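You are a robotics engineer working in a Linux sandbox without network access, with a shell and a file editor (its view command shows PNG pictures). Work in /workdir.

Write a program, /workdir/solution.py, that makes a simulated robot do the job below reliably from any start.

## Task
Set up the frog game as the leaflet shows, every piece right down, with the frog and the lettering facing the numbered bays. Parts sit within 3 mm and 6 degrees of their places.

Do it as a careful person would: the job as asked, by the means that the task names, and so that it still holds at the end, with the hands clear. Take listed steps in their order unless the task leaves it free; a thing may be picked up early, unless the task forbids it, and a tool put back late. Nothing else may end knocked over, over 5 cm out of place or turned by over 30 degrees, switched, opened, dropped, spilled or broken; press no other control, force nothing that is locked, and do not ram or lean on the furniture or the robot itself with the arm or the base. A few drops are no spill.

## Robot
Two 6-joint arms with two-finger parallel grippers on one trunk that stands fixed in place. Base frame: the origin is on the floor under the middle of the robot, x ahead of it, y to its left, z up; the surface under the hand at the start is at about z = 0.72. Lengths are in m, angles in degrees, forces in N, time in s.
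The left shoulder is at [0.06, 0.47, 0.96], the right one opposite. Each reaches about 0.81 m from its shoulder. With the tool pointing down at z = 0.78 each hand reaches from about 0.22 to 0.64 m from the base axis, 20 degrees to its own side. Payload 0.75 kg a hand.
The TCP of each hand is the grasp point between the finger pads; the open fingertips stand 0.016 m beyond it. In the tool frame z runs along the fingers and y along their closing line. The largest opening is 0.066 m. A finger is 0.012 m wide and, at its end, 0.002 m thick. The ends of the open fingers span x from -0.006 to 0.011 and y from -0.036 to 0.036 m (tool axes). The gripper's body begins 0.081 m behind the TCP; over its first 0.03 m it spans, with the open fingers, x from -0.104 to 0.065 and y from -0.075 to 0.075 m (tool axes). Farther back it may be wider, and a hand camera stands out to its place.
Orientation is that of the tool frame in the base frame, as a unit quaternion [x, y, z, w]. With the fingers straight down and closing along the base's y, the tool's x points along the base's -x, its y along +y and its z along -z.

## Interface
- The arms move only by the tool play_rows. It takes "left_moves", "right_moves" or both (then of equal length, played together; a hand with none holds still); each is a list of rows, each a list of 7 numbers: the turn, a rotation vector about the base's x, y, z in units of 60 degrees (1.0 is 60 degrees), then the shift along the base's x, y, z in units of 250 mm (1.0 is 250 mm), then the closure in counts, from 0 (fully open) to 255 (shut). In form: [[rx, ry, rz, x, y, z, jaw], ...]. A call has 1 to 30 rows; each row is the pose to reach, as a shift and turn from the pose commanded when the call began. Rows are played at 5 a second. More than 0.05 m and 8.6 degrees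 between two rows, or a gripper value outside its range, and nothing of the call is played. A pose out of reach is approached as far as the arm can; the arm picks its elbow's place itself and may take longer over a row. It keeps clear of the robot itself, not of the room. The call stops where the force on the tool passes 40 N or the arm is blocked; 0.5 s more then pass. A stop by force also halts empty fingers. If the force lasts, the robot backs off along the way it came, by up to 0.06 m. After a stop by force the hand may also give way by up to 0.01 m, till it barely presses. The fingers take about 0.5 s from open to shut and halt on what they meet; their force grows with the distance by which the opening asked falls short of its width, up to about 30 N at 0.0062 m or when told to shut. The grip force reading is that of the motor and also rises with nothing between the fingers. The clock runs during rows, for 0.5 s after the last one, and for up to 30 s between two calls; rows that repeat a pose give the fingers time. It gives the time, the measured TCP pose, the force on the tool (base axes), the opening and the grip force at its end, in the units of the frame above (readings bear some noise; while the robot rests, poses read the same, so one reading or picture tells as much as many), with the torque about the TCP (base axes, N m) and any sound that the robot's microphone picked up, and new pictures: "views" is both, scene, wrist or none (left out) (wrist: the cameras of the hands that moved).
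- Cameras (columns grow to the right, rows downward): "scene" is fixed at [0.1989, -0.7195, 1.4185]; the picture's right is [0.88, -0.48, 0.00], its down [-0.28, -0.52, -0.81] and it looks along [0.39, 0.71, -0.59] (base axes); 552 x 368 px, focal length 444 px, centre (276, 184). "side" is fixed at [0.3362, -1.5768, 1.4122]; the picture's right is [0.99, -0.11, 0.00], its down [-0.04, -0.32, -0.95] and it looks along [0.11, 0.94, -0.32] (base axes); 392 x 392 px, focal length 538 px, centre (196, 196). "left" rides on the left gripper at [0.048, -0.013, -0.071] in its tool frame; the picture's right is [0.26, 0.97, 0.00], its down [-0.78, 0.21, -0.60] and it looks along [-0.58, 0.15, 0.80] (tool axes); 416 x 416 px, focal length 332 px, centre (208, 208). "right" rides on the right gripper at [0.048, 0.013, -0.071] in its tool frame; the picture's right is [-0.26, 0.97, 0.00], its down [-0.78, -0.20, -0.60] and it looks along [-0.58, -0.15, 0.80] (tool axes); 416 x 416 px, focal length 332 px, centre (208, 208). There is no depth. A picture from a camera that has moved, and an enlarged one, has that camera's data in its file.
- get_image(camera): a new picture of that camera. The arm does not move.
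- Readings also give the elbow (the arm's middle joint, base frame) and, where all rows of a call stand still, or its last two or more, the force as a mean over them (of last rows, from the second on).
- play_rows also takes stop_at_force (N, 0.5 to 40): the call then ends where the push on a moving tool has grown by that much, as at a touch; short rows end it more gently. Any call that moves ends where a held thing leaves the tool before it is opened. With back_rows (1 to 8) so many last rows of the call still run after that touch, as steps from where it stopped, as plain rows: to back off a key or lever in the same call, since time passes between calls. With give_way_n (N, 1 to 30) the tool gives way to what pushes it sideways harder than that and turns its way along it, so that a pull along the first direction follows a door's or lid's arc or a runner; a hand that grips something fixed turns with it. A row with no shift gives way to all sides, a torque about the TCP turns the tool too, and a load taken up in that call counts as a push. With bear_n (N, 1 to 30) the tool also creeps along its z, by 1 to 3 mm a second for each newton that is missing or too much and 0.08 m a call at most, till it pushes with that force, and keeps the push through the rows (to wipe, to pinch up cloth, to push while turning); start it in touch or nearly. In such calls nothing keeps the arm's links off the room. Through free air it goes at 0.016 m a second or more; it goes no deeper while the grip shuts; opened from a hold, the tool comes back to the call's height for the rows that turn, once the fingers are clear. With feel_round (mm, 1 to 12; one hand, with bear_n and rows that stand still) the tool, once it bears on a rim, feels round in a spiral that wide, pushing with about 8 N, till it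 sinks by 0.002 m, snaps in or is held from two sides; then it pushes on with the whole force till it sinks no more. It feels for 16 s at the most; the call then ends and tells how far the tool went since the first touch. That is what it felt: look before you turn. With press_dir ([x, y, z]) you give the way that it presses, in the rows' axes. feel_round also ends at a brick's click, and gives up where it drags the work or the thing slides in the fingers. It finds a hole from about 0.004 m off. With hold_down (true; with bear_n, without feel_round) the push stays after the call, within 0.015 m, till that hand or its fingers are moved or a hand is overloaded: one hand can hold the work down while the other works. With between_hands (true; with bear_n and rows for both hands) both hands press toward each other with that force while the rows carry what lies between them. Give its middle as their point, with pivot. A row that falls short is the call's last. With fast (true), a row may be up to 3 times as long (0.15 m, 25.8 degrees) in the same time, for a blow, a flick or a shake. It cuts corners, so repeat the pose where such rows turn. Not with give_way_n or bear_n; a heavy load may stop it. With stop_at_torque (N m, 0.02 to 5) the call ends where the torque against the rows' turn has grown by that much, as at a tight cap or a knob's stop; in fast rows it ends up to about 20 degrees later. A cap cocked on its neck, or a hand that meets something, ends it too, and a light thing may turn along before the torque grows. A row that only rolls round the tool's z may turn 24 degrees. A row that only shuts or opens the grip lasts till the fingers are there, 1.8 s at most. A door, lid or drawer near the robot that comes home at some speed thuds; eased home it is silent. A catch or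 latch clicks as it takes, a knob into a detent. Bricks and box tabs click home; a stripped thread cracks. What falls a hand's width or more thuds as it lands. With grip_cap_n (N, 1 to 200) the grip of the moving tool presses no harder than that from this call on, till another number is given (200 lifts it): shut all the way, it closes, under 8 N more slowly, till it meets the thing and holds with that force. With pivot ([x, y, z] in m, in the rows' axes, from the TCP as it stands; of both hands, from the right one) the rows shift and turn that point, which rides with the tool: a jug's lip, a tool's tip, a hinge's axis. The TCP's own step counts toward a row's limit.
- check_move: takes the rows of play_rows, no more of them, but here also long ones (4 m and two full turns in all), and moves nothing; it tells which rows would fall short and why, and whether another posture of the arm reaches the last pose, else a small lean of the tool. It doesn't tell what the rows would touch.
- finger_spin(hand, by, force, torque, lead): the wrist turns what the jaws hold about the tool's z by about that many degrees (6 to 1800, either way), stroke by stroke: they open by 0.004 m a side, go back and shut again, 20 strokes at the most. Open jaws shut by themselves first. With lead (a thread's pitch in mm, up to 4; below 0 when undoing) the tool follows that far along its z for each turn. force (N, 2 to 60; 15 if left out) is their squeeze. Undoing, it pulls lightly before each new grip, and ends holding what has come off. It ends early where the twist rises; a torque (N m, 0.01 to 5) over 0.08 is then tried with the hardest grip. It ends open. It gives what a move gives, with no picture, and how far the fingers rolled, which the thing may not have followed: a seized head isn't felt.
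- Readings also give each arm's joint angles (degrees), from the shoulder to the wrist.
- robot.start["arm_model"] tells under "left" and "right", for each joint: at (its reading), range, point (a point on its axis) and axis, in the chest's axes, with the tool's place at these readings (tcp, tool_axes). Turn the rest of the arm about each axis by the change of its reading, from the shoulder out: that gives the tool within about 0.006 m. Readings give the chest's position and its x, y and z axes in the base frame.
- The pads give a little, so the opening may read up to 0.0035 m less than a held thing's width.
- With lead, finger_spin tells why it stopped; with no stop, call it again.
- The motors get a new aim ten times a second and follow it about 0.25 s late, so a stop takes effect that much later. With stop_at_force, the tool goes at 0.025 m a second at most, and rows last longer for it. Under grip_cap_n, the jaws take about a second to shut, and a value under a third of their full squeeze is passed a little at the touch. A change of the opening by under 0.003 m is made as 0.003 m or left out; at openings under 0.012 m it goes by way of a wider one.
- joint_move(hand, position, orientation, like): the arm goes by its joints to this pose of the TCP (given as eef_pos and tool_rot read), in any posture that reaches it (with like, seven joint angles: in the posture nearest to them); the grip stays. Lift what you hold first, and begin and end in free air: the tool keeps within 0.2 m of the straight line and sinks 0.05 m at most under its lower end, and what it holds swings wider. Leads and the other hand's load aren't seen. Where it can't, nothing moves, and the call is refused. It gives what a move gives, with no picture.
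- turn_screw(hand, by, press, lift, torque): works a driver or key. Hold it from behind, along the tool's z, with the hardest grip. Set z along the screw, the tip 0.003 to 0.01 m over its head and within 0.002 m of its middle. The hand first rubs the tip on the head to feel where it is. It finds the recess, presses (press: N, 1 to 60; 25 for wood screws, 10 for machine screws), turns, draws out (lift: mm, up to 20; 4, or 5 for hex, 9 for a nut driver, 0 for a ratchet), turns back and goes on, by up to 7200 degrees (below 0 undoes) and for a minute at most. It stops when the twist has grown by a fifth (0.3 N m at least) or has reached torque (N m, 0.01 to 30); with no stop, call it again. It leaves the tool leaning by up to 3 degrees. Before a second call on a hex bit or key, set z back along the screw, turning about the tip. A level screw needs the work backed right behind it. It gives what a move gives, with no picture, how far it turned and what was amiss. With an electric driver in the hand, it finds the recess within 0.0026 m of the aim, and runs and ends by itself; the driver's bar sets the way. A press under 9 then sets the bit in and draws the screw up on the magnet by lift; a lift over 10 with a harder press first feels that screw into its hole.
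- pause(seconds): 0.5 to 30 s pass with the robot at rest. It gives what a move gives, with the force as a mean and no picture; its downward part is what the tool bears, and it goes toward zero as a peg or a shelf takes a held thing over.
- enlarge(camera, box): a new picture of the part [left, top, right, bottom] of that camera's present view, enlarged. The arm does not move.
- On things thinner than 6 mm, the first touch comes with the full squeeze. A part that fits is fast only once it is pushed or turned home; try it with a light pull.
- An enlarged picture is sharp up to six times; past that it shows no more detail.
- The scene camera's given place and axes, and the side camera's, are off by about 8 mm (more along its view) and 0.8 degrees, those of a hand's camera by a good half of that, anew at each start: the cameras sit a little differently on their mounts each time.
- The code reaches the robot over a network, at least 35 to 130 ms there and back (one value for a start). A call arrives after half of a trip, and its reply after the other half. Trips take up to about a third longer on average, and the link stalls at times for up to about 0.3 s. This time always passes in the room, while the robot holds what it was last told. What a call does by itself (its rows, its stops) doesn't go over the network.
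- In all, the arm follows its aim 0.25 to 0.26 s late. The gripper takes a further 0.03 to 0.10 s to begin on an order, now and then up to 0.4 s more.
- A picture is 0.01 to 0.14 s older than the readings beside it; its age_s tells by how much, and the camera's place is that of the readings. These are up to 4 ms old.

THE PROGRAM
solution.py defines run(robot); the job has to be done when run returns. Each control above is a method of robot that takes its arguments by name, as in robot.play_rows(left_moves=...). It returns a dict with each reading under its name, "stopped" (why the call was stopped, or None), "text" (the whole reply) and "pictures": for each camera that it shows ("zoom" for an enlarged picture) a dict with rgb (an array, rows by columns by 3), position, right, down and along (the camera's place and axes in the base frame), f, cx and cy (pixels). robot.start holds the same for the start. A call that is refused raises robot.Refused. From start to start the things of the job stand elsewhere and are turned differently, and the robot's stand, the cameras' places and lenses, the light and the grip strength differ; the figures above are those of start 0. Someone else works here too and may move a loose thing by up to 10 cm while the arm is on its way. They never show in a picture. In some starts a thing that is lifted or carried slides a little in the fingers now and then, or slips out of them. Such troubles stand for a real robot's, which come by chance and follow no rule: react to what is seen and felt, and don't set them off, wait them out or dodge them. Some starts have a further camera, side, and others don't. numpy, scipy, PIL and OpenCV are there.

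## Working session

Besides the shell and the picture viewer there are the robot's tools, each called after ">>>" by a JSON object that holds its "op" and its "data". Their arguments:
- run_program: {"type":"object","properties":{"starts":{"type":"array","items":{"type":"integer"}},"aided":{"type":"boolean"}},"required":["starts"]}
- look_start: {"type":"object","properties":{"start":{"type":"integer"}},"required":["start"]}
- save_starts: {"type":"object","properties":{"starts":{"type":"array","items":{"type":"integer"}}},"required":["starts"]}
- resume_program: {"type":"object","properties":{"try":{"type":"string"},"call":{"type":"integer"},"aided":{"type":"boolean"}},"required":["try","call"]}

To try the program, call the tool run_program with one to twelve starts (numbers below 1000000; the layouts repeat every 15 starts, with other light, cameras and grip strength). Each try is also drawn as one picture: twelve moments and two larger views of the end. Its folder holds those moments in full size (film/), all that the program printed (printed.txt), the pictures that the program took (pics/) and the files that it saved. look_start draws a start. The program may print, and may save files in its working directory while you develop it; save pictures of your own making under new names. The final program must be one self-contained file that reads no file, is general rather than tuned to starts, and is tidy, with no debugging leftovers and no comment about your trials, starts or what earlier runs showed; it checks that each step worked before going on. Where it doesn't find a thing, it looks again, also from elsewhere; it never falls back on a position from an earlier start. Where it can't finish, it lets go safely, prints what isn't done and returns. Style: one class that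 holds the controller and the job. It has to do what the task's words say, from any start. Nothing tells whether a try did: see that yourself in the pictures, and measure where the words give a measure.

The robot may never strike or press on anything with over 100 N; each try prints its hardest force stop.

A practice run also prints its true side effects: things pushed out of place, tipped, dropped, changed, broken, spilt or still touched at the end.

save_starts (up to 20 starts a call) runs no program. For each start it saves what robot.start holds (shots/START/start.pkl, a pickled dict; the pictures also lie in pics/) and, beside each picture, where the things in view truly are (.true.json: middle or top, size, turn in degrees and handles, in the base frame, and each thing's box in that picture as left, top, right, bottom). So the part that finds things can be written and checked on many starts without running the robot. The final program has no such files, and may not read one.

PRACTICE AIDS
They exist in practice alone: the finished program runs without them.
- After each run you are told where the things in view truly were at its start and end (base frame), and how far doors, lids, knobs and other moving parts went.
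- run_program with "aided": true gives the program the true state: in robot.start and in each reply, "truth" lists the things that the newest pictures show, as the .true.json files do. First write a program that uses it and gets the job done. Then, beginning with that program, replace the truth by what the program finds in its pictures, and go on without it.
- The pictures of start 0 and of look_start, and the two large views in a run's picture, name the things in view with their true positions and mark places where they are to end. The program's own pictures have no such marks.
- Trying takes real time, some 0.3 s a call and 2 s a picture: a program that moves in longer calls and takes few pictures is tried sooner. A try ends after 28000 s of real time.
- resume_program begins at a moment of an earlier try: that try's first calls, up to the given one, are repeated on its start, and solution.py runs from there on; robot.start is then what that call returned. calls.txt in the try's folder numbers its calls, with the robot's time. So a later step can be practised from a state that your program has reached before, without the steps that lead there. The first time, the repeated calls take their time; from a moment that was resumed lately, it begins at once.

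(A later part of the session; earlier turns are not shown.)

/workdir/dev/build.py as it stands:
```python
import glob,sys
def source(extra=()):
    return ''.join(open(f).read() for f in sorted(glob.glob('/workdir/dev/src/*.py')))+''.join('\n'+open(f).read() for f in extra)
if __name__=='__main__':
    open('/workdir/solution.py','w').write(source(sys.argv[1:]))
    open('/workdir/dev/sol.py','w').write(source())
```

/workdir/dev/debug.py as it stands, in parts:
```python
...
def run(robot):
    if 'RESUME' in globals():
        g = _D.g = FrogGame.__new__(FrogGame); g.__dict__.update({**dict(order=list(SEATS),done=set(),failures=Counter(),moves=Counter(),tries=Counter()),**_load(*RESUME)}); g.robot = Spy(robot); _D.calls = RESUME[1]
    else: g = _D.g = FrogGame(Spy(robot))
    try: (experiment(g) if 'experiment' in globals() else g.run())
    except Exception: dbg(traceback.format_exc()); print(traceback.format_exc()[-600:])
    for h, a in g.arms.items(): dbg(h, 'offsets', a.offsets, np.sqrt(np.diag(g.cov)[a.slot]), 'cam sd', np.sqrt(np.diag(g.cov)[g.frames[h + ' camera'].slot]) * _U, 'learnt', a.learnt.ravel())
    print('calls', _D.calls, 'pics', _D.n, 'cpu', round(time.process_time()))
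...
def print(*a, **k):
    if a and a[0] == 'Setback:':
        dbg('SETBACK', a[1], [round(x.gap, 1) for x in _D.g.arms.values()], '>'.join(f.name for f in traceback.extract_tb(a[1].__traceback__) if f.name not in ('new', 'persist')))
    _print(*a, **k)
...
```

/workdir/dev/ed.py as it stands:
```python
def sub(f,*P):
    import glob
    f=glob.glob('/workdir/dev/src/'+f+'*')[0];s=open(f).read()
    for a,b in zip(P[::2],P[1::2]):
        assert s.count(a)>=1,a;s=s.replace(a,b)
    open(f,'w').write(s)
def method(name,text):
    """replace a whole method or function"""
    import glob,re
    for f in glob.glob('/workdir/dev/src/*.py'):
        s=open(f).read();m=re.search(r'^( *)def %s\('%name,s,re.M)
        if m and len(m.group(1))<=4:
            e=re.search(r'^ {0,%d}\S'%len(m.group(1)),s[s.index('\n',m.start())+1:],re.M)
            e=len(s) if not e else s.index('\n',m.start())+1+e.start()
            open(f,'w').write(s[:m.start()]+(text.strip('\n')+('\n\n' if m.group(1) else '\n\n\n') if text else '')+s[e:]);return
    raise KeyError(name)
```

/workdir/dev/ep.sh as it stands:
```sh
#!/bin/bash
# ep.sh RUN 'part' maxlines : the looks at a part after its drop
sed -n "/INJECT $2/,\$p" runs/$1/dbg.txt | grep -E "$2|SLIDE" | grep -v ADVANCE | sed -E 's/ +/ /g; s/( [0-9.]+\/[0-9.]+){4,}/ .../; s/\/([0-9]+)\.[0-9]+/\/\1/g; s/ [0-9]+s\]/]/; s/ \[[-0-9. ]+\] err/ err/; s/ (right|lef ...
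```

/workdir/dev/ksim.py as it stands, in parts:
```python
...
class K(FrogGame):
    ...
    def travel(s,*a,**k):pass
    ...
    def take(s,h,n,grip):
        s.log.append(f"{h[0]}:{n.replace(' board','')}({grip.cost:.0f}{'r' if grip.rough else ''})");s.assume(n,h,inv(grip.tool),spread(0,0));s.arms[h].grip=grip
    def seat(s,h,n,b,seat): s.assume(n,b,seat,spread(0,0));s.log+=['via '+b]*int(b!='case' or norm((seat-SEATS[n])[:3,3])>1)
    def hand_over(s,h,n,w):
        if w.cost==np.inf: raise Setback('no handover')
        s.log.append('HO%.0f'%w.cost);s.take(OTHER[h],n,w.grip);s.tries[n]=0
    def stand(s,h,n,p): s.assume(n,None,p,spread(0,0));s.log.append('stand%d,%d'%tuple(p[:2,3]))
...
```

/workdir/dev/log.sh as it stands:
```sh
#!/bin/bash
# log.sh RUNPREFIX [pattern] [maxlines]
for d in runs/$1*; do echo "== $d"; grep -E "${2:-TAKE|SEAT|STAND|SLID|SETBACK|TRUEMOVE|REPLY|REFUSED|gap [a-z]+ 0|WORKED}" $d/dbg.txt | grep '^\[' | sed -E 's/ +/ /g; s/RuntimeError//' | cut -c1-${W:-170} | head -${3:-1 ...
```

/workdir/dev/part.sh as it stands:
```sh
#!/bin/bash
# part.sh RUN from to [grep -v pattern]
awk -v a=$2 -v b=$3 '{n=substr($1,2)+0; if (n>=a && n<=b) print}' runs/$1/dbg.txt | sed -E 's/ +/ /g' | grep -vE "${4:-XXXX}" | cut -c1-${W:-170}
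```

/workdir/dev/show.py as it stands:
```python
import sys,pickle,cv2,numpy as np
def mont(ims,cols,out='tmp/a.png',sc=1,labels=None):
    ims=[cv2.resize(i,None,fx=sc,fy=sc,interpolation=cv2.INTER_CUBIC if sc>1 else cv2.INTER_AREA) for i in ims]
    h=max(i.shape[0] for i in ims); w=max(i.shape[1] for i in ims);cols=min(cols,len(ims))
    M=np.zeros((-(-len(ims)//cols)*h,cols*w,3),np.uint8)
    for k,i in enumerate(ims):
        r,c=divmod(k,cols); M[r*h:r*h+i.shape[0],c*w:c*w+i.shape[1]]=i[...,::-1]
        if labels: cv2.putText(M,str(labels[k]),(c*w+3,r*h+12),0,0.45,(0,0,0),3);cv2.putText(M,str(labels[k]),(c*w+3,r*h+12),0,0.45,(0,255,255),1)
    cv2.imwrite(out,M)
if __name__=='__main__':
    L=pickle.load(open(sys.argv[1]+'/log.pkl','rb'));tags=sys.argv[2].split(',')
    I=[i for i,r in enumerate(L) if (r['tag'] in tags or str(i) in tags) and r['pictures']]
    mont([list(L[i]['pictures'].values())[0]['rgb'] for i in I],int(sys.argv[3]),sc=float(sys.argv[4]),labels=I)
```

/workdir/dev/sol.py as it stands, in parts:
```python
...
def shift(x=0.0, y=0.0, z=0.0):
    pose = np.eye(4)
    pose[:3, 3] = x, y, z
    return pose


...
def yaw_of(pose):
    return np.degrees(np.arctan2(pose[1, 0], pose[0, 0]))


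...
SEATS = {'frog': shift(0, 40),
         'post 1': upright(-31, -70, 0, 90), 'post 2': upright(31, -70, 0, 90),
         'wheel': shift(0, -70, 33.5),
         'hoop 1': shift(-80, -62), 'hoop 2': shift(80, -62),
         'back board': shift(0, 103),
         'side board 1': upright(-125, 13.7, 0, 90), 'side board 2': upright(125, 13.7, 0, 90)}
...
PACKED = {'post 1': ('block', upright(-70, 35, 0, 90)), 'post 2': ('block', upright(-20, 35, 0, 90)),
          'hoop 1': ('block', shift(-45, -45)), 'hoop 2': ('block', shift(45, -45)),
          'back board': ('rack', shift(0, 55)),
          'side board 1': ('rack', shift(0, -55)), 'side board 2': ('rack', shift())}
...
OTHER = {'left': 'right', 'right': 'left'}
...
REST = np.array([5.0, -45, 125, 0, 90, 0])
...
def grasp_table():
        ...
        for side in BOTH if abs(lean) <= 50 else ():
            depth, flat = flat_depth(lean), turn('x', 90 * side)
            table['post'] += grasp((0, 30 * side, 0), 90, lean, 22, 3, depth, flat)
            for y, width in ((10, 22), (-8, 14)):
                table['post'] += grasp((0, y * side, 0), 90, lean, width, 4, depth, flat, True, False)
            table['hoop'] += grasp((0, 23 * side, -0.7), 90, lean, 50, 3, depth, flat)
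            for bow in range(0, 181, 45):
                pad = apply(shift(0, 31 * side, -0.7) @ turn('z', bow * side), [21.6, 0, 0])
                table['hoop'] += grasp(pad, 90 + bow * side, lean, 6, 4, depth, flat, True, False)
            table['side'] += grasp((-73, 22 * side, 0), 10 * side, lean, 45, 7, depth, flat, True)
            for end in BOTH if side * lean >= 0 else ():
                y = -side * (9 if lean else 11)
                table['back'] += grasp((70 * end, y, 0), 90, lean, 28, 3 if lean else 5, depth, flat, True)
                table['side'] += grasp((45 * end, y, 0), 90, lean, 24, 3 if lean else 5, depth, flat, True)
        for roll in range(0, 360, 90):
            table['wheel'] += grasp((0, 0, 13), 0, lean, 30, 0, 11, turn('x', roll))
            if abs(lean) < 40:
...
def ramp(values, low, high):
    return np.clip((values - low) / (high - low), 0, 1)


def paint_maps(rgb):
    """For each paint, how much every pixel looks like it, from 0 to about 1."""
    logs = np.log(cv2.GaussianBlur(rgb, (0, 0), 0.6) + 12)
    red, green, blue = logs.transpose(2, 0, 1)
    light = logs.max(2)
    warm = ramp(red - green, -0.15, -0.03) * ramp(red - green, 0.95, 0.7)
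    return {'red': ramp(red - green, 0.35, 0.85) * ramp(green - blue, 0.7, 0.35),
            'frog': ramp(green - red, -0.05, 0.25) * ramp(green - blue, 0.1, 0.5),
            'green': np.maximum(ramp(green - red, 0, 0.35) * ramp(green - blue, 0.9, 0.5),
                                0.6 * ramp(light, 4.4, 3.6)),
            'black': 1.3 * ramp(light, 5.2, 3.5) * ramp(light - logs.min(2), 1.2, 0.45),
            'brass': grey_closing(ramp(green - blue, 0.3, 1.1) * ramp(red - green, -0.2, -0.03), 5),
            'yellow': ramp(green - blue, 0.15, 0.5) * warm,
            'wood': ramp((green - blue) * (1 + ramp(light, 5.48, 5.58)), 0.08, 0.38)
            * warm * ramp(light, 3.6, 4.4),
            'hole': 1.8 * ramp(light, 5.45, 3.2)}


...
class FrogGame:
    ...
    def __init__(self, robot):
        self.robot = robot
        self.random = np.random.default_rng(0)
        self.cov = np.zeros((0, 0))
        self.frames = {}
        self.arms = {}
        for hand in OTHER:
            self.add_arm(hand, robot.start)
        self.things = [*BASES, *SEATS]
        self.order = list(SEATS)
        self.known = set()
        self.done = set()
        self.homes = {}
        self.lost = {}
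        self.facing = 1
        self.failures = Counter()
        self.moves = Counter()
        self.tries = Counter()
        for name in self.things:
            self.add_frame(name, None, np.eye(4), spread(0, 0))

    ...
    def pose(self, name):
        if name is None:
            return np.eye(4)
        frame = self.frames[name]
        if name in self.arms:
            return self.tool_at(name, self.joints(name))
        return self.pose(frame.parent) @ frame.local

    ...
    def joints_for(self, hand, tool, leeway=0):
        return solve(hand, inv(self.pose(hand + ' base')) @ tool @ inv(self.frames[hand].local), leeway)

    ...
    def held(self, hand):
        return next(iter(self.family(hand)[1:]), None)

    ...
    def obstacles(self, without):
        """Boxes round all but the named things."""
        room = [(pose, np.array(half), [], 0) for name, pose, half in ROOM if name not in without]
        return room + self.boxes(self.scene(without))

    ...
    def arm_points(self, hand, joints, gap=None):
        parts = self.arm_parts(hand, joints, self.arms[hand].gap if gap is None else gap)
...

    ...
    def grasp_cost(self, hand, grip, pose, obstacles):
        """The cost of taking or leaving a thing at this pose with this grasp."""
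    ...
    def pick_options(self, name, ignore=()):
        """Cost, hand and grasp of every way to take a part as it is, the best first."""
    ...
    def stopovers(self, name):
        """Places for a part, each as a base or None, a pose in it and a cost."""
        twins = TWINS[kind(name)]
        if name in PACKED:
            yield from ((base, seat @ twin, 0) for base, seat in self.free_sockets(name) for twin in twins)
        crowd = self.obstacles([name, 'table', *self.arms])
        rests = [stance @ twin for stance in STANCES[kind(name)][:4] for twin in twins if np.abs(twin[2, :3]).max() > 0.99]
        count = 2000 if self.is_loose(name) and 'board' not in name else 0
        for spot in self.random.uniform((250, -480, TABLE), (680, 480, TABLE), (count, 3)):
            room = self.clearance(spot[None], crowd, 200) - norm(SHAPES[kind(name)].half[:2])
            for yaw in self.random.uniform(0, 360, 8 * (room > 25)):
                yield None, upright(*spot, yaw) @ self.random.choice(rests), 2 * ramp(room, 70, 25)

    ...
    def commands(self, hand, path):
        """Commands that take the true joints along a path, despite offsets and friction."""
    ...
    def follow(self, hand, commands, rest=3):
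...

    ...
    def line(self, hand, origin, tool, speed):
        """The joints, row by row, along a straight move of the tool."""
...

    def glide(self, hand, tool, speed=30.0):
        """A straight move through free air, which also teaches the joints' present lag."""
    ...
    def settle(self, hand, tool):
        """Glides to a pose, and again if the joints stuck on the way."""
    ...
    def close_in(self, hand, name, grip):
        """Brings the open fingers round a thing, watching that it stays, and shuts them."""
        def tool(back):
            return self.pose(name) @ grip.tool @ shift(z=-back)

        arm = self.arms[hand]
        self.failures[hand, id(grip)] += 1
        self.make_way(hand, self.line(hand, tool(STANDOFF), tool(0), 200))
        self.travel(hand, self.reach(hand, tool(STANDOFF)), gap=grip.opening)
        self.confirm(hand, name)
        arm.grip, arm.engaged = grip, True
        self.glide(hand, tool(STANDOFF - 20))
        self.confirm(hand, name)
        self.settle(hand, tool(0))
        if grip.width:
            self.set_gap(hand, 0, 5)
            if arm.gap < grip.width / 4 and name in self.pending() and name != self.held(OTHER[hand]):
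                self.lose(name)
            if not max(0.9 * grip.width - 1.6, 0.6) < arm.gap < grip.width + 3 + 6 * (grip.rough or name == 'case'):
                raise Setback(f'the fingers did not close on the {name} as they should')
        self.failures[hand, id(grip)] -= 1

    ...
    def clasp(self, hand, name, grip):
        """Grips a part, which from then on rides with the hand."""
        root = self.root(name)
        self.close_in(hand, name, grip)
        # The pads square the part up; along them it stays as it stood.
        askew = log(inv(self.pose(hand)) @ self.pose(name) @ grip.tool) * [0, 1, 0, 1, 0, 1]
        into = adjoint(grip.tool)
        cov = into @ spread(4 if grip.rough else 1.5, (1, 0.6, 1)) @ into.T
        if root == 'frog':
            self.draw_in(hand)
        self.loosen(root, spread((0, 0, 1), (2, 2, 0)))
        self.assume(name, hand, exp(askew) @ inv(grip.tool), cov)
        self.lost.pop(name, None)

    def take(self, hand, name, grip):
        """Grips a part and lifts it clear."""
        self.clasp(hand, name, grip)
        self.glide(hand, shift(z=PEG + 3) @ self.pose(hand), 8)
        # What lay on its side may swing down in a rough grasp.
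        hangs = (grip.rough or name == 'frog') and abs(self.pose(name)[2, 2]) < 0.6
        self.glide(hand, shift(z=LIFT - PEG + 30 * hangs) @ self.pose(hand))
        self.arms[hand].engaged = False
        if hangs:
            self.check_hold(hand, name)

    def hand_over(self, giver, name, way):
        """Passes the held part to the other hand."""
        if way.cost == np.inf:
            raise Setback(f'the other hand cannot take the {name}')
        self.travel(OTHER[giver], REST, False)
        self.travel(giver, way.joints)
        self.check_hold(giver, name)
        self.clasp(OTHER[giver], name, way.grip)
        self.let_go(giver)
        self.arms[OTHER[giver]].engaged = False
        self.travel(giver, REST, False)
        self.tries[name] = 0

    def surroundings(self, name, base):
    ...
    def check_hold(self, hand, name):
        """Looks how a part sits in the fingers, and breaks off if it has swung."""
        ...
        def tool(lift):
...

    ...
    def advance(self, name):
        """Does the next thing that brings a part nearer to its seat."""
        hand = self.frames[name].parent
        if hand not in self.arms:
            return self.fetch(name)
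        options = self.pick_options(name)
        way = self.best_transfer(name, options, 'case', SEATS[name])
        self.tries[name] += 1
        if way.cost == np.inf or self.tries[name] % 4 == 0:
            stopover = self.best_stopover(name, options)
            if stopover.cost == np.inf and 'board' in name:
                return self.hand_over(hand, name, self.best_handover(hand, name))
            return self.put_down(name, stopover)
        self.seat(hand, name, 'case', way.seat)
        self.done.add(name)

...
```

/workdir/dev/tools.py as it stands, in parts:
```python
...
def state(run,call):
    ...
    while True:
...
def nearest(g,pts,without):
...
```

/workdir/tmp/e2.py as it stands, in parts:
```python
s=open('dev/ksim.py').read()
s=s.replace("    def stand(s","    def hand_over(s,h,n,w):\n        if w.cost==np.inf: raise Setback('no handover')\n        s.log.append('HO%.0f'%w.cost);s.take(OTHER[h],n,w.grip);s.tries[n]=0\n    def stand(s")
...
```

View /workdir/tmp/a.png

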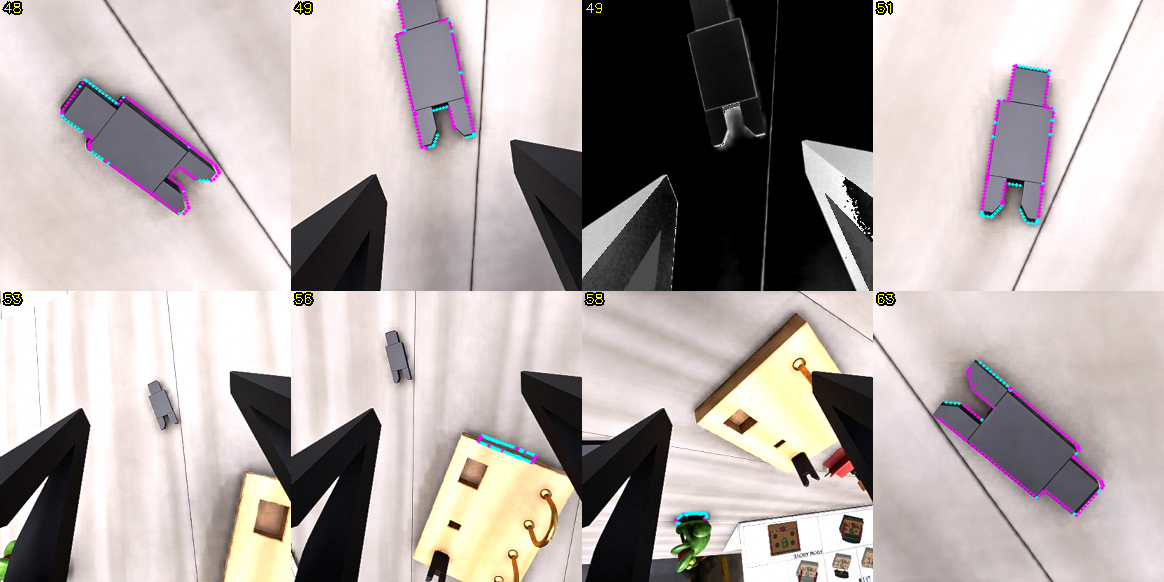

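```bash
cd /workdir && export OMP_NUM_THREADS=1 && cat > tmp/e.py <<'E'
import sys;sys.path.insert(0,'dev')
from ed import *
sub('25','''    light = logs.max(2)
''','''    light, colour = logs.max(2), np.ptp(logs, axis=2)
    ground = np.percentile(np.r_[5.2, np.maximum(light[colour < 0.25], 5.2)], 60)
''',"1.3 * ramp(light, 5.2, 3.5) * ramp(light - logs.min(2), 1.2, 0.45)","1.3 * ramp(ground - light, 0, 1.7) * ramp(colour, 1.2, 0.45)")
E
python3 tmp/e.py; dev/ep.sh 038_start241 'hoop 1' 90 | grep -v 'DISCOVER.*False' | cut -c1-90 | tail -n 34
```

```text
[420] INJECT (472.2,-192.1,794.3 y-14.7)
[434] DISCOVER #147 True err [-5.3 5.4 -5.6] yaw -2.7 tilt 108
[436] obs #148 False 0.23/137 0.36/134 err [-5.3 5.4 -5.6] yaw -2.7 tilt 108
[447] DISCOVER #154 True err [ -4.7 9.2 -12.7] yaw -6.4 tilt 108
[449] obs #155 False 0.41/155 0.51/169 err [ -4.7 9.2 -12.7] yaw -6.4 tilt 108
[450] DISCOVER #156 True err [-4. 3.3 0.1] yaw 1.7 tilt 108
[452] obs #157 True 0.81/178 err [-4.1 3.2 -1.7] yaw 0.8 tilt 108
[455] obs #158 True 0.79/176 err [-4.4 3.2 -1.4] yaw 0.9 tilt 108
[457] obs #159 True 0.82/168 err [-4.4 3.3 -1.9] yaw 0.8 tilt 108
[459] obs #160 True 0.82/161 err [-4.4 3.5 -1.8] yaw 0.7 tilt 108
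[461] obs #161 True 0.85/169 err [-4.5 3.7 -1.9] yaw 0.6 tilt 108
[461] TAKE w 6 cost 4.16 z [-0.19 0.4 -0.9 ] (470.9,-193.0,742.8 y-9.4)
[464] obs #162 True 0.80/174 err [-4.4 3.8 -1.9] yaw 0.5 tilt 108
[466] obs #163 True 0.76/157 err [-4.4 3.7 -1.9] yaw 0.5 tilt 108
[476] obs #164 False 0.39/194 0.41/190 err [-9.2 11.1 29.3] yaw 13.2 tilt 52
[484] SETBACK the has turned in the fingers [65.9, 5.0] 
[487] STAND (546.7,-152.4,726.2 y1.3)
[490] obs #169 None 0.49/191 0.51/191 err [-19. 9.2 15.3] yaw 5.2 tilt 66
[492] obs #170 False 0.25/174 0.22/174 err [-19.2 9.8 15.2] yaw 5.2 tilt 66
[498] SETBACK the has turned in the fingers [65.9, 5.0] 
[501] STAND (574.3,-134.7,726.2 y-23.3)
[504] obs #174 None 0.50/191 0.56/187 err [-15.4 14. 14.1] yaw 5.1 tilt 68
[506] obs #175 False 0.31/168 0.20/163 err [-15.3 14.3 13.9] yaw 5.1 tilt 68
[509] SETBACK the has turned in the fingers [65.9, 5.0] 
```

```bash
cd /workdir && export OMP_NUM_THREADS=1 && cat > tmp/e.py <<'E'
import sys;sys.path.insert(0,'dev')
from ed import *
sub('70','''        self.lost.pop(name, None)
''','''        self.lost.pop(name, None)
        self.tries = 0
''','''        self.travel(giver, REST, False)
        self.tries[name] = 0
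''','''        self.travel(giver, REST, False)
''','''        self.check_hold(hand, name)
        self.arms[hand].engaged = True
        self.glide(hand, tool(8))
''','''        if self.tries < 2:
            self.check_hold(hand, name)
        self.arms[hand].engaged = True
        self.glide(hand, tool(8), 30 if self.tries < 2 else 10)
''')
sub('30','self.tries = Counter()','self.tries = 0')
sub('80','''        self.tries[name] += 1
        if way.cost == np.inf or self.tries[name] % 4 == 0:
''','''        self.tries += 1
        if way.cost == np.inf or self.tries % 6 > 3:
''')
sub('50','''        if name in PACKED:
            yield from''','''        if 'board' in name or name in PACKED and (self.tries < 5 or self.frames[name].parent not in self.arms):
            yield from''')
sub('20','lean, 6, 4, depth, flat, True, False)','lean, 6, 9, depth, flat, True, False)')
s=open('dev/ksim.py').read()
s=s.replace(";s.tries[n]=0","").replace("s.arms[h].grip=grip","s.arms[h].grip=grip;s.tries=0")
open('dev/ksim.py','w').write(s)
E
python3 tmp/e.py; sed -i 's/tries=Counter()/tries=0/' dev/debug.py; dev/ep.sh 038_start252 'post 2' 60 | grep -v 'DISCOVER.*False' | cut -c1-80 | head -12; dev/ep.sh 038_start252 'hoop 1' 200 | grep -vE 'DISCOVER.*False|obs.*True' | cut -c1-90 | head -14;  W=120 dev/log.sh 038_start252 'SETBACK|REPLY' 30 | grep -A4 'does not get'
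```

```text
[203] INJECT (580.6,-284.4,873.7 y-0.9)
[213] DISCOVER #65 True err [-3. 4.1 -0.2] yaw -16.9 tilt 90
[215] obs #66 True 0.66/92 0.71/135 err [-3. 4. -0.4] yaw -17.2 tilt 90
[218] obs #67 True 0.93/89 err [-2.8 4.3 -0.5] yaw -17.6 tilt 90
[220] obs #68 True 0.85/93 err [-2.6 4.1 -0.9] yaw -17.4 tilt 90
[228] obs #72 True 0.70/104 0.71/104 err [-2.6 4. -1. ] yaw -17.3 tilt 90
[228] SLIDE block hoop 1 w 50 at [-0. -0. 23.] (560.1,-326.0,742.9 y-90.7) -> (5
[245] obs #77 True 0.71/93 0.72/91 err [-3. 2.7 -0.8] yaw -18.4 tilt 90
[245] TAKE w 22 cost 4.44 z [ 0.2 -0.45 -0.87] (507.7,-300.1,746.2 y22.6)
[248] obs #78 True 0.60/83 err [-3.1 2.4 -0.7] yaw -18.7 tilt 90
[250] obs #79 True 0.60/73 err [-3.2 2.5 -0.6] yaw -18.7 tilt 90
[265] DISCOVER #81 True err [ 53.1 -185.8 -57.4] yaw -19.9 tilt 0
[345] INJECT (471.8,-266.1,801.1 y-97.5)
[421] SETBACK cannot find: [65.5, 65.5] take_stock>seek
[443] DISCOVER #157 True err [-5.3 11.9 21.2] yaw -0.7 tilt 0
[445] obs #158 None 0.44/126 0.53/139 err [-5.3 11.9 21.2] yaw -0.7 tilt 0
[447] obs #159 False 0.11/84 0.58/53 err [-5.3 11.9 21.2] yaw -0.7 tilt 0
[490] DISCOVER #181 True err [-7.2 23.5 29.6] yaw -3.2 tilt 0
[492] obs #182 False 0.07/153 0.10/141 err [-7.2 23.5 29.6] yaw -3.2 tilt 0
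[548] DISCOVER #210 True err [-8.3 6. -7.4] yaw 9.8 tilt 97
[562] TAKE w 6 cost 4.64 z [-0.1 0.77 -0.63] (346.3,-149.5,744.4 y73.2)
[565] obs #217 None 0.54/157 0.55/159 err [-6.3 3. -2. ] yaw 3.2 tilt 97
[573] STAND (334.2,-361.5,726.2 y38.0)
[585] TAKE w 50 cost 7.0 z [-0.45 0.62 -0.65] (334.1,-360.5,724.0 y37.7)
[604] TAKE w 50 cost 7.0 z [-0.47 0.61 -0.63] (334.2,-360.8,725.2 y38.1)
[614] SEAT case (297.5,-77.1,782.3 y-89.9)
[592 3025s] SETBACK the right hand does not get to its place [65.5, 65.9] go>advance>fetch>take>clasp>close_in>settle
[629 3125s] REPLY play_rows stopped in row 26 (right hand): the held thing left the tool; the commanded pose is now the 
[629 3125s] SETBACK the right arm was stopped [65.5, 0.0] go>advance>fetch>put_down>seat>work_in>press>follow
[876 5720s] SETBACK cannot find: hoop 1 [65.5, 65.5] take_stock>inspect>seek
[893 5774s] SETBACK the right arm was stopped [65.5, 0.0] go>advance>seat>travel>sweep>follow
```

```bash
cd /workdir && export OMP_NUM_THREADS=1 && W=140 dev/part.sh 038_start252 250 258 | head -8; W=150 dev/part.sh 038_start252 586 592 'obs'; W=130 dev/part.sh 038_start252 608 629 'obs .* case|glide' ; SC=.7 COLS=4 python3 dev/view.py 038_start252 77:=post_2 79:=post_2 81 83
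```

```text
[250 651s] obs #79 right block True 0.66/110.0 0.66/110.0 [-1.1 0.7 -0.1 -0.3 -0.3 -0.5] err [-1.9 3. 0.5] yaw 0.2 tilt 0 0.1s
[250 651s] obs #79 right post 2 True 0.60/73.0 [ 0. 0.2 -0.1 -0.2 -0.6 0.4] err [-3.2 2.5 -0.6] yaw -18.7 tilt 90 0.0s
[251 655s] glide right [-0.72 0.47 -0.44] [-1.2 -0.3 4. ]
[251 655s] settle right [-0.72 0.47 -0.44] [-0.07 -0.17 0.18] [ 37. 47. 81. -32. 63. -57.]
[252 657s] gap right 0 21.5
[253 661s] glide right [-1.23 -1.19 -2.8 ] [ 9. 5.2 -7.7]
[254 664s] REPLY play_rows stopped in row 6 (right hand): the held thing left the tool; the commanded pose is now the measured one {'stopped
[254 664s] SETBACK the right arm was stopped [65.9, 0.0] go>advance>fetch>take>glide>follow
[588 3016s] glide right [-1.11 -0.15 0.12] [-2.7 0. 4.4]
[590 3020s] glide right [ 7.92 -5.23 3.87] [ 7.2 -4.1 13.6]
[591 3022s] glide right [ 8.12 -5.03 3.41] [ 6.1 -4.9 16.6]
[592 3025s] glide right [ 7.82 -5.23 3.64] [ 5.8 -5.4 17.8]
[592 3025s] SETBACK the right hand does not get to its place [65.5, 65.9] go>advance>fetch>take>clasp>close_in>settle
[608 3062s] obs #229 right hoop 1 True 0.64/178.0 0.64/177.0 [ 0.8 0.1 -0.1 0. 0.4 0.1] err [-3.1 2.1 -0.4] yaw 0.2 tilt 94 0.2s
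[611 3070s] settle right [ 0.58 -1.77 2.14] [ 0.08 -0.11 -0.03] [ -7. 46. 105. 36. 74. -160.]
[612 3072s] gap right 0 46.2
[614 3079s] SEAT right hoop 1 case (297.5,-77.1,782.3 y-89.9)
[619 3099s] obs #230 left hoop 1 True 0.69/203.0 0.69/203.0 [ 0.1 -1.3 -0.6 3.2 -3.1 -7.3] err [-4.3 0.3 -1.3] yaw 0.5 tilt 1 0.2s
[623 3111s] obs #231 left hoop 1 True 0.83/189.0 [ 0.3 0.8 0.3 -1.6 -0.2 0.9] err [-5.2 2.2 0.1] yaw 0.5 tilt 1 0.1s
[625 3114s] obs #232 left hoop 1 True 0.82/188.0 [ 0.7 -0.2 -0.2 -0.3 0.7 -0. ] err [-4.7 2.1 -0.5] yaw 0.7 tilt 0 0.1s
[626 3114s] obs #233 right hoop 1 True 0.83/140.8 [-0.7 -0.1 0. 0.2 -0.9 -0.1] err [-5.1 2. -0.4] yaw 0.7 tilt 0 0.1s
[628 3119s] settle right [ 1.57 -0.49 -0.15] [0.06 0.32 0.16] [45. 50. 61. 27. 98. 42.]
[629 3125s] REPLY play_rows stopped in row 26 (right hand): the held thing left the tool; the commanded pose is now the measured o
[629 3125s] SETBACK the right arm was stopped [65.5, 0.0] go>advance>fetch>put_down>seat>work_in>press>follow
```

View /workdir/tmp/a.png

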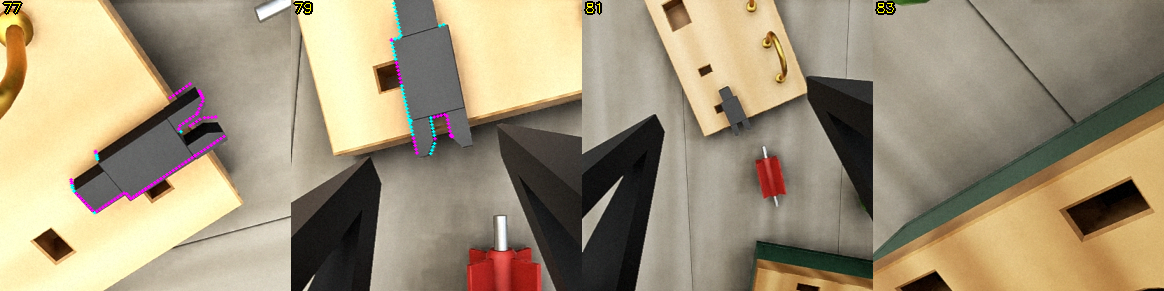

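```bash
cd /workdir && export OMP_NUM_THREADS=1 && cat > tmp/e.py <<'E'
import sys;sys.path.insert(0,'dev')
from ed import *
sub('70','''        self.settle(hand, tool(0))
''','''        self.settle(hand, tool(0))
        if name in PACKED and abs(self.pose(name)[2, 1]) > 0.95 and not self.held(OTHER[hand]):
            # The fingertips touch down beside a part that lies flat.
            self.follow(hand, self.commands(hand, self.line(hand, self.pose(hand), shift(z=-2) @ tool(0), 5)))
''')
E
python3 tmp/e.py; W=140 dev/log.sh 035_start208 'TAKE.*board|SLID|SETBACK|ADVANCE side' 30 | tail -n 20 | sed 's/at \[[^]]*\]//' | cut -c1-120
```

```text
[320 772s] TAKE left side board 2 w 9 cost 0.89 z [ 0.07 0.34 -0.94] (389.9,257.4,742.9 y-101.5)
[330 797s] ADVANCE side board 2
[352 850s] ADVANCE side board 1
[355 858s] SETBACK no grasp takes the side board 1 to its se set_up>advance>fetch>make_room
[359 866s] ADVANCE side board 1
[361 869s] SETBACK no grasp takes the side board 1 to its se set_up>advance>fetch>make_room
[365 876s] ADVANCE side board 1
[367 879s] TAKE left side board 1 w 9 cost 0.41 z [ 0.03 0.17 -0.98] (335.7,268.4,742.9 y-101.6)
[376 899s] ADVANCE side board 1
[396 946s] ADVANCE side board 1
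[399 951s] SETBACK no grasp takes the side board 1 to its se set_up>advance>fetch>make_room
[403 958s] ADVANCE side board 1
[405 962s] SETBACK no grasp takes the side board 1 to its se set_up>advance>fetch>make_room
[409 969s] ADVANCE side board 1
[411 972s] TAKE left side board 1 w 9 cost 0.41 z [ 0.03 0.17 -0.98] (334.8,269.6,744.0 y-101.7)
[420 993s] ADVANCE side board 1
[444 1056s] SLIDE right case case w 39  (393.3,-26.1,782.1 y27.0) -> (481.9,-66.9,782.1 y38.8)
[459 1093s] SLID (478.8,-59.3,782.1 y43.5)
[462 1098s] SLIDE left case case w 0  (478.8,-59.3,782.0 y43.5) -> (491.8,-73.9,782.0 y38.9)
[476 1130s] SLID (508.5,-70.0,782.0 y33.7)
```

```bash
cd /workdir && export OMP_NUM_THREADS=1 && cat > tmp/f.py <<'E'
import sys;sys.path.insert(0,'dev')
from tools import *
g=state('035_start208',359);n='side board 1';g.lost={};g.tries=0
O=g.pick_options(n);S=g.pose('case')@SEATS[n];print(S[:3,3],yaw_of(S),g.pose(n)[:3,3],yaw_of(g.pose(n)),g.pose('case')[:3,3])
for c,h,p in O[:14]:
    t=S@p.tool;J=[g.joints_for(h,x,90) for x in (t,t@shift(z=-60),shift(z=45)@t)]
    print(h,round(c,1),g.joints_for(h,g.pose(n)@p.tool).round(),[j.round() if j is not None else j for j in J[:2]],g.grasp_cost(h,p,S,g.obstacles([n,*g.arms])),list(nearest(g,g.arm_points(h,J[0],p.opening),[n,*g.arms]).items())[0] if J[0] is not None else '')
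E
python3 tmp/f.py | sed -E 's/array//g; s/ +/ /g'; W=140 dev/log.sh 035_start208 'SEAT.*side' 5
```

```text
[275.92 -70.43 782.02] 116.9730836811937 [335.63 268.29 742.95] -101.6443871689046 [393.54 -25.95 781.98]
left 0.2 [ 37. 17. 121. 0. 42. -65.] [([ 68., 55., 42., 0., 83., -175.]), ([ 68., 54., 33., 0., 93., -175.])] inf ('back board', 44.1)
left 0.2 [ 37. 17. 121. 0. 42. 115.] [([68., 55., 42., 0., 82., 5.]), ([68., 54., 33., 0., 93., 5.])] inf ('back board', 18.0)
left 0.4 [ 42. 20. 118. -11. 48. -52.] [([ 69., 45., 61., -1., 63., -174.]), ([ 69., 40., 61., -1., 70., -174.])] inf ('back board', 29.6)
left 0.4 [ 42. 20. 118. -11. 48. 128.] [([69., 45., 62., -1., 63., 6.]), ([69., 40., 61., -1., 70., 6.])] inf ('back board', 2.9)
left 0.4 [ 31. 16. 124. 16. 37. -83.] [None, None] inf 
left 0.4 [ 31. 16. 124. 16. 37. 97.] [None, None] inf 
left 0.9 [ 46. 24. 113. -19. 56. -43.] [([ 69., 39., 75., -2., 46., -173.]), ([ 69., 31., 78., -2., 51., -173.])] inf ('back board', 19.0)
left 0.9 [ 46. 24. 113. -20. 56. 138.] [([69., 39., 75., -2., 46., 7.]), ([69., 31., 78., -2., 51., 7.])] inf ('back board', -3.0)
left 0.9 [ 26. 16. 127. 34. 37. -103.] [None, None] inf 
left 0.9 [ 26. 16. 127. 34. 37. 77.] [None, None] inf 
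left 1.7 [ 50. 28. 109. -25. 65. -36.] [([ 69., 35., 86., -6., 29., -169.]), ([ 70., 25., 92., -6., 33., -169.])] inf ('back board', 10.8)
left 1.7 [ 50. 28. 109. -25. 65. 144.] [([69., 35., 86., -6., 29., 11.]), ([70., 25., 92., -6., 33., 11.])] inf ('back board', -0.2)
left 1.7 [ 20. 18. 129. 50. 41. -122.] [None, None] inf 
left 1.7 [ 20. 18. 129. 50. 40. 58.] [None, None] inf 
== runs/035_start208
[330 797s] SEAT left side board 2 case (499.1,43.0,782.0 y116.9)
[376 899s] SEAT left side board 1 rack (335.7,268.4,742.9 y-101.6)
[420 993s] SEAT left side board 1 case (275.9,-70.4,782.0 y117.0)
```

```bash
cd /workdir && wc -l dev/src/*.py && cat dev/src/80_job.py
```

```text
   251 dev/src/10_geom.py
   342 dev/src/20_models.py
    88 dev/src/25_paint.py
   167 dev/src/30_filter.py
   109 dev/src/40_track.py
   307 dev/src/45_look.py
   280 dev/src/50_plan.py
   198 dev/src/60_move.py
   276 dev/src/70_handle.py
   224 dev/src/80_job.py
  2242 total
    # ---------------------------------------------------------------------- the job

    def viewer(self, name):
        """The free hand that is nearest to a thing."""
        return min(self.arms, key=lambda hand: (bool(self.held(hand)),
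                                                norm(self.pose(name)[:3, 3] - SHOULDER[hand])))

    def withdraw(self):
        for hand in sorted(self.arms, key=lambda hand: not self.route(hand, REST, 30)):
            self.travel(hand, REST, False)

    def survey(self):
        """Finds everything, and calibrates both arms on the holes in the case's deck."""
        self.withdraw()
        self.seek(['case'])
        for hand in ('right', 'left'):
            self.inspect(hand, 'case', 5)
            self.travel(hand, REST, False)
        others = ['block', 'rack', 'frog', 'wheel']
        self.seek(others)
        for name in others:
            self.inspect(self.viewer(name), name, 1)
        if self.overhang(self.pose('frog')[:3, 3], 'block') < 0:
            self.attach('frog', 'block')
        # Of two like parts, the one with the farther seat goes in first.
        self.order.sort(key=lambda name: (list(GRASPS).index(kind(name)), -norm(
            (self.pose('case') @ SEATS[name])[:3, 3] - SHOULDER[self.viewer(name)])))

    def pending(self):
        return [name for name in self.order if name not in self.done]

    def bring_nearer(self, name, least):
        """Slides the case or the part's holder where that gains enough; tells whether it did."""
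        batch = [part for part in self.pending() if ('board' in part) == ('board' in name)]
        strokes = [self.best_stroke('case', self.remoteness('case', batch))]
        holder = self.root(name)
        if holder in ('rack', 'block'):
            riders = [part for part in batch if self.root(part) == holder]
            strokes.append(self.best_stroke(holder, self.remoteness(holder, riders)))
        stroke = max(strokes, key=lambda stroke: stroke.gain)
        if stroke.gain > least:
            self.slide(stroke)
        return stroke.gain > least

    def make_room(self, name):
        """Slides away a base that keeps the hand from a part, or the case from its best place."""
        needs = {}
        if self.pick_options(name):
            measure = self.remoteness('case', [name])
            wanted = {holder: self.best_stroke('case', measure, self.family(holder)) for holder in ('block', 'rack')}
            holder = max(wanted, key=lambda holder: wanted[holder].gain)
            if wanted[holder].gain:
                needs[holder] = apply(wanted[holder].move @ self.pose('case'), SHAPES['case'].skin)
        else:
            for base in BASES:
                for _, hand, grip in self.pick_options(name, self.family(base))[:base != self.root(name)]:
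                    skin = self.arm_points(hand, self.reach(hand, self.pose(name) @ grip.tool), grip.opening)
                    needs[base] = skin[self.gaps(skin, self.obstacles([name, 'table', *self.arms]), 14) < 14]
        for base, points in needs.items():
            def in_the_way(poses):
                gaps = [box_distance(apply(inv(pose), points)[:, :2], SHAPES[base].half[:2]) for pose in poses]
                return norm(np.maximum(30 - np.array(gaps), 0), 4, axis=1) / 5

            stroke = self.best_stroke(base, in_the_way)
            if stroke.gain:
                return self.slide(stroke)
        if not self.is_loose(name):
            raise Setback(f'no grasp takes the {name} to its seat')
        self.nudge(name, self.best_nudge(name))
        self.take_stock()

    def put_down(self, name, way):
        if way.cost == np.inf:
            raise Setback(f'there is no place for the {name}')
        if way.base:
            self.seat(way.hand, name, way.base, way.seat)
        else:
            self.stand(way.hand, name, way.seat)

    def fetch(self, name):
        """Takes a part, or else does something that makes it easier to take or to seat."""
        self.inspect(self.viewer(name), self.root(name), 1)
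        if self.is_loose(name) and self.root(name) != name:
            self.inspect(self.viewer(name), name, 1)
        options = self.pick_options(name)
        direct = self.best_transfer(name, options, 'case', SEATS[name])
        if options and direct.cost == np.inf and 'board' in name and self.is_loose(name):
            _, hand, grip = min(options, key=lambda option: option[0] + 5 * option[2].rough)
            return self.take(hand, name, grip)
        if direct.cost > AWKWARD and self.bring_nearer(name, 9):
            return
        if options and direct.cost > max(AWKWARD, options[0][0] + 3):
            stopover = self.best_stopover(name, options)
            if stopover.gain > 3 and (stopover.later < AWKWARD or direct.cost == np.inf):
                self.take(stopover.hand, name, stopover.grip)
                return self.put_down(name, stopover)
        if direct.cost < np.inf:
            self.take(direct.hand, name, direct.grip)
        elif not self.bring_nearer(name, 2):
            self.make_room(name)

    def advance(self, name):
        """Does the next thing that brings a part nearer to its seat."""
        hand = self.frames[name].parent
        if hand not in self.arms:
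            return self.fetch(name)
        options = self.pick_options(name)
        way = self.best_transfer(name, options, 'case', SEATS[name])
        self.tries += 1
        if way.cost == np.inf or self.tries % 6 > 3:
            stopover = self.best_stopover(name, options)
            if stopover.cost == np.inf and 'board' in name:
                return self.hand_over(hand, name, self.best_handover(hand, name))
            return self.put_down(name, stopover)
        self.seat(hand, name, 'case', way.seat)
        self.done.add(name)

    def set_up(self):
        while self.pending() and self.moves[self.pending()[0]] < 24:
            self.moves[self.pending()[0]] += 1
            self.advance(self.pending()[0])
        if not self.pending():
            self.persist(self.tidy_up, 4)
            self.back_off()
            self.review()

    def review(self):
        """Looks the game over from both sides; what has left its seat is to be done again."""
        points = np.vstack([self.landmarks(name)[:5] for name in SEATS])
        sightings = {name: [] for name in SEATS}
        for hand in self.arms:
            self.travel(OTHER[hand], REST, False)
            if self.face(hand, points, (340, 480), (40, 70), ignore=SEATS):
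                view = self.picture(hand)
                for name in SEATS if self.observe(view, hand, 'case') else ():
                    sightings[name].append(self.observe(view, hand, name) or self.observe(
                        self.picture(hand, self.landmarks(name)), hand, name))
        for name in SEATS:
            if sightings[name] == [False, False]:
                self.lose(name)
            elif (self.frames[name].local - SEATS[name])[2, 3] > 2.5:
                self.done.remove(name)
        if self.pending():
            raise Setback('out of place: ' + ', '.join(self.pending()))

    def tidy_up(self):
        """Slides what was pulled into reach back to where it stood."""
        for base, home in [*reversed(self.homes.items())] * 2:
            corners = circle(4) * 110

            def astray(poses):
                return np.array([norm(apply(pose, corners) - apply(home, corners)) / 8 for pose in poses])

            for _ in range(6):
                error = inv(home) @ self.pose(base)
                if norm(error[:2, 3]) < 30 and abs(yaw_of(error)) < 18:
                    break
                self.inspect(self.viewer(base), base, 1)
                stroke = self.best_stroke(base, astray)
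                if not stroke.gain:
                    break
                self.slide(stroke)

    def back_off(self):
        """Gets the hands clear of whatever they were at, keeping what they still hold."""
        for hand, arm in self.arms.items():
            name = self.held(hand)
            if name:
                self.relax(hand)
                if arm.gap < arm.grip.width / 4:
                    self.lose(name)
            if arm.engaged and self.held(hand):
                arm.engaged = False
                self.glide(hand, shift(z=LIFT - PEG) @ self.pose(hand), 15)
            elif arm.engaged:
                self.let_go(hand)

    def take_stock(self):
        """Looks anew at the things still needed, and seeks those that are gone."""
        laden = any(self.held(hand) for hand in self.arms)
        for name in dict.fromkeys(['case', *([] if laden else map(self.root, self.pending()))]):
            if name not in self.known:
                self.seek([name])
                self.inspect(self.viewer(name), name, 3)
            self.inspect(self.viewer(name), self.root(name), 1)

    def persist(self, step, tries, *recovery):
        """Repeats a step till it runs through, recovering in between; tells whether it did."""
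        for attempt in range(tries):
            try:
                for action in (self.back_off, *(recovery if attempt else ()), step):
                    action()
                return True
            except (Setback, self.robot.Refused) as trouble:
                print('Setback:', trouble)
        return False

    def put_aside(self):
        for name in filter(None, map(self.held, self.arms)):
            self.put_down(name, self.best_stopover(name, self.pick_options(name)))

    def clear_hands(self):
        """Lowers what is still held on to whatever lies below, lets go and withdraws."""
        for hand in filter(self.held, self.arms):
            name = self.held(hand)
            obstacles = self.obstacles([hand, name])
            skin = np.vstack([self.arm_points(hand, self.joints(hand)), self.landmarks(name)])
            drop = next(drop for drop in range(0, 900, 3) if self.clearance(skin - [0, 0, drop], obstacles) < 5)
            self.glide(hand, shift(z=-drop) @ self.pose(hand))
            self.attach(name, None)
            self.let_go(hand)
        self.withdraw()

    def run(self):
        if self.persist(self.survey, 4):
            self.persist(self.set_up, 14, self.take_stock)
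        if self.pending() and self.persist(self.put_aside, 3):
            self.persist(self.tidy_up, 4)
        self.persist(self.clear_hands, 4)
        print('Not done: ' + ', '.join(self.pending()) if self.pending() else 'The game is set up.')


def run(robot):
    FrogGame(robot).run()
```

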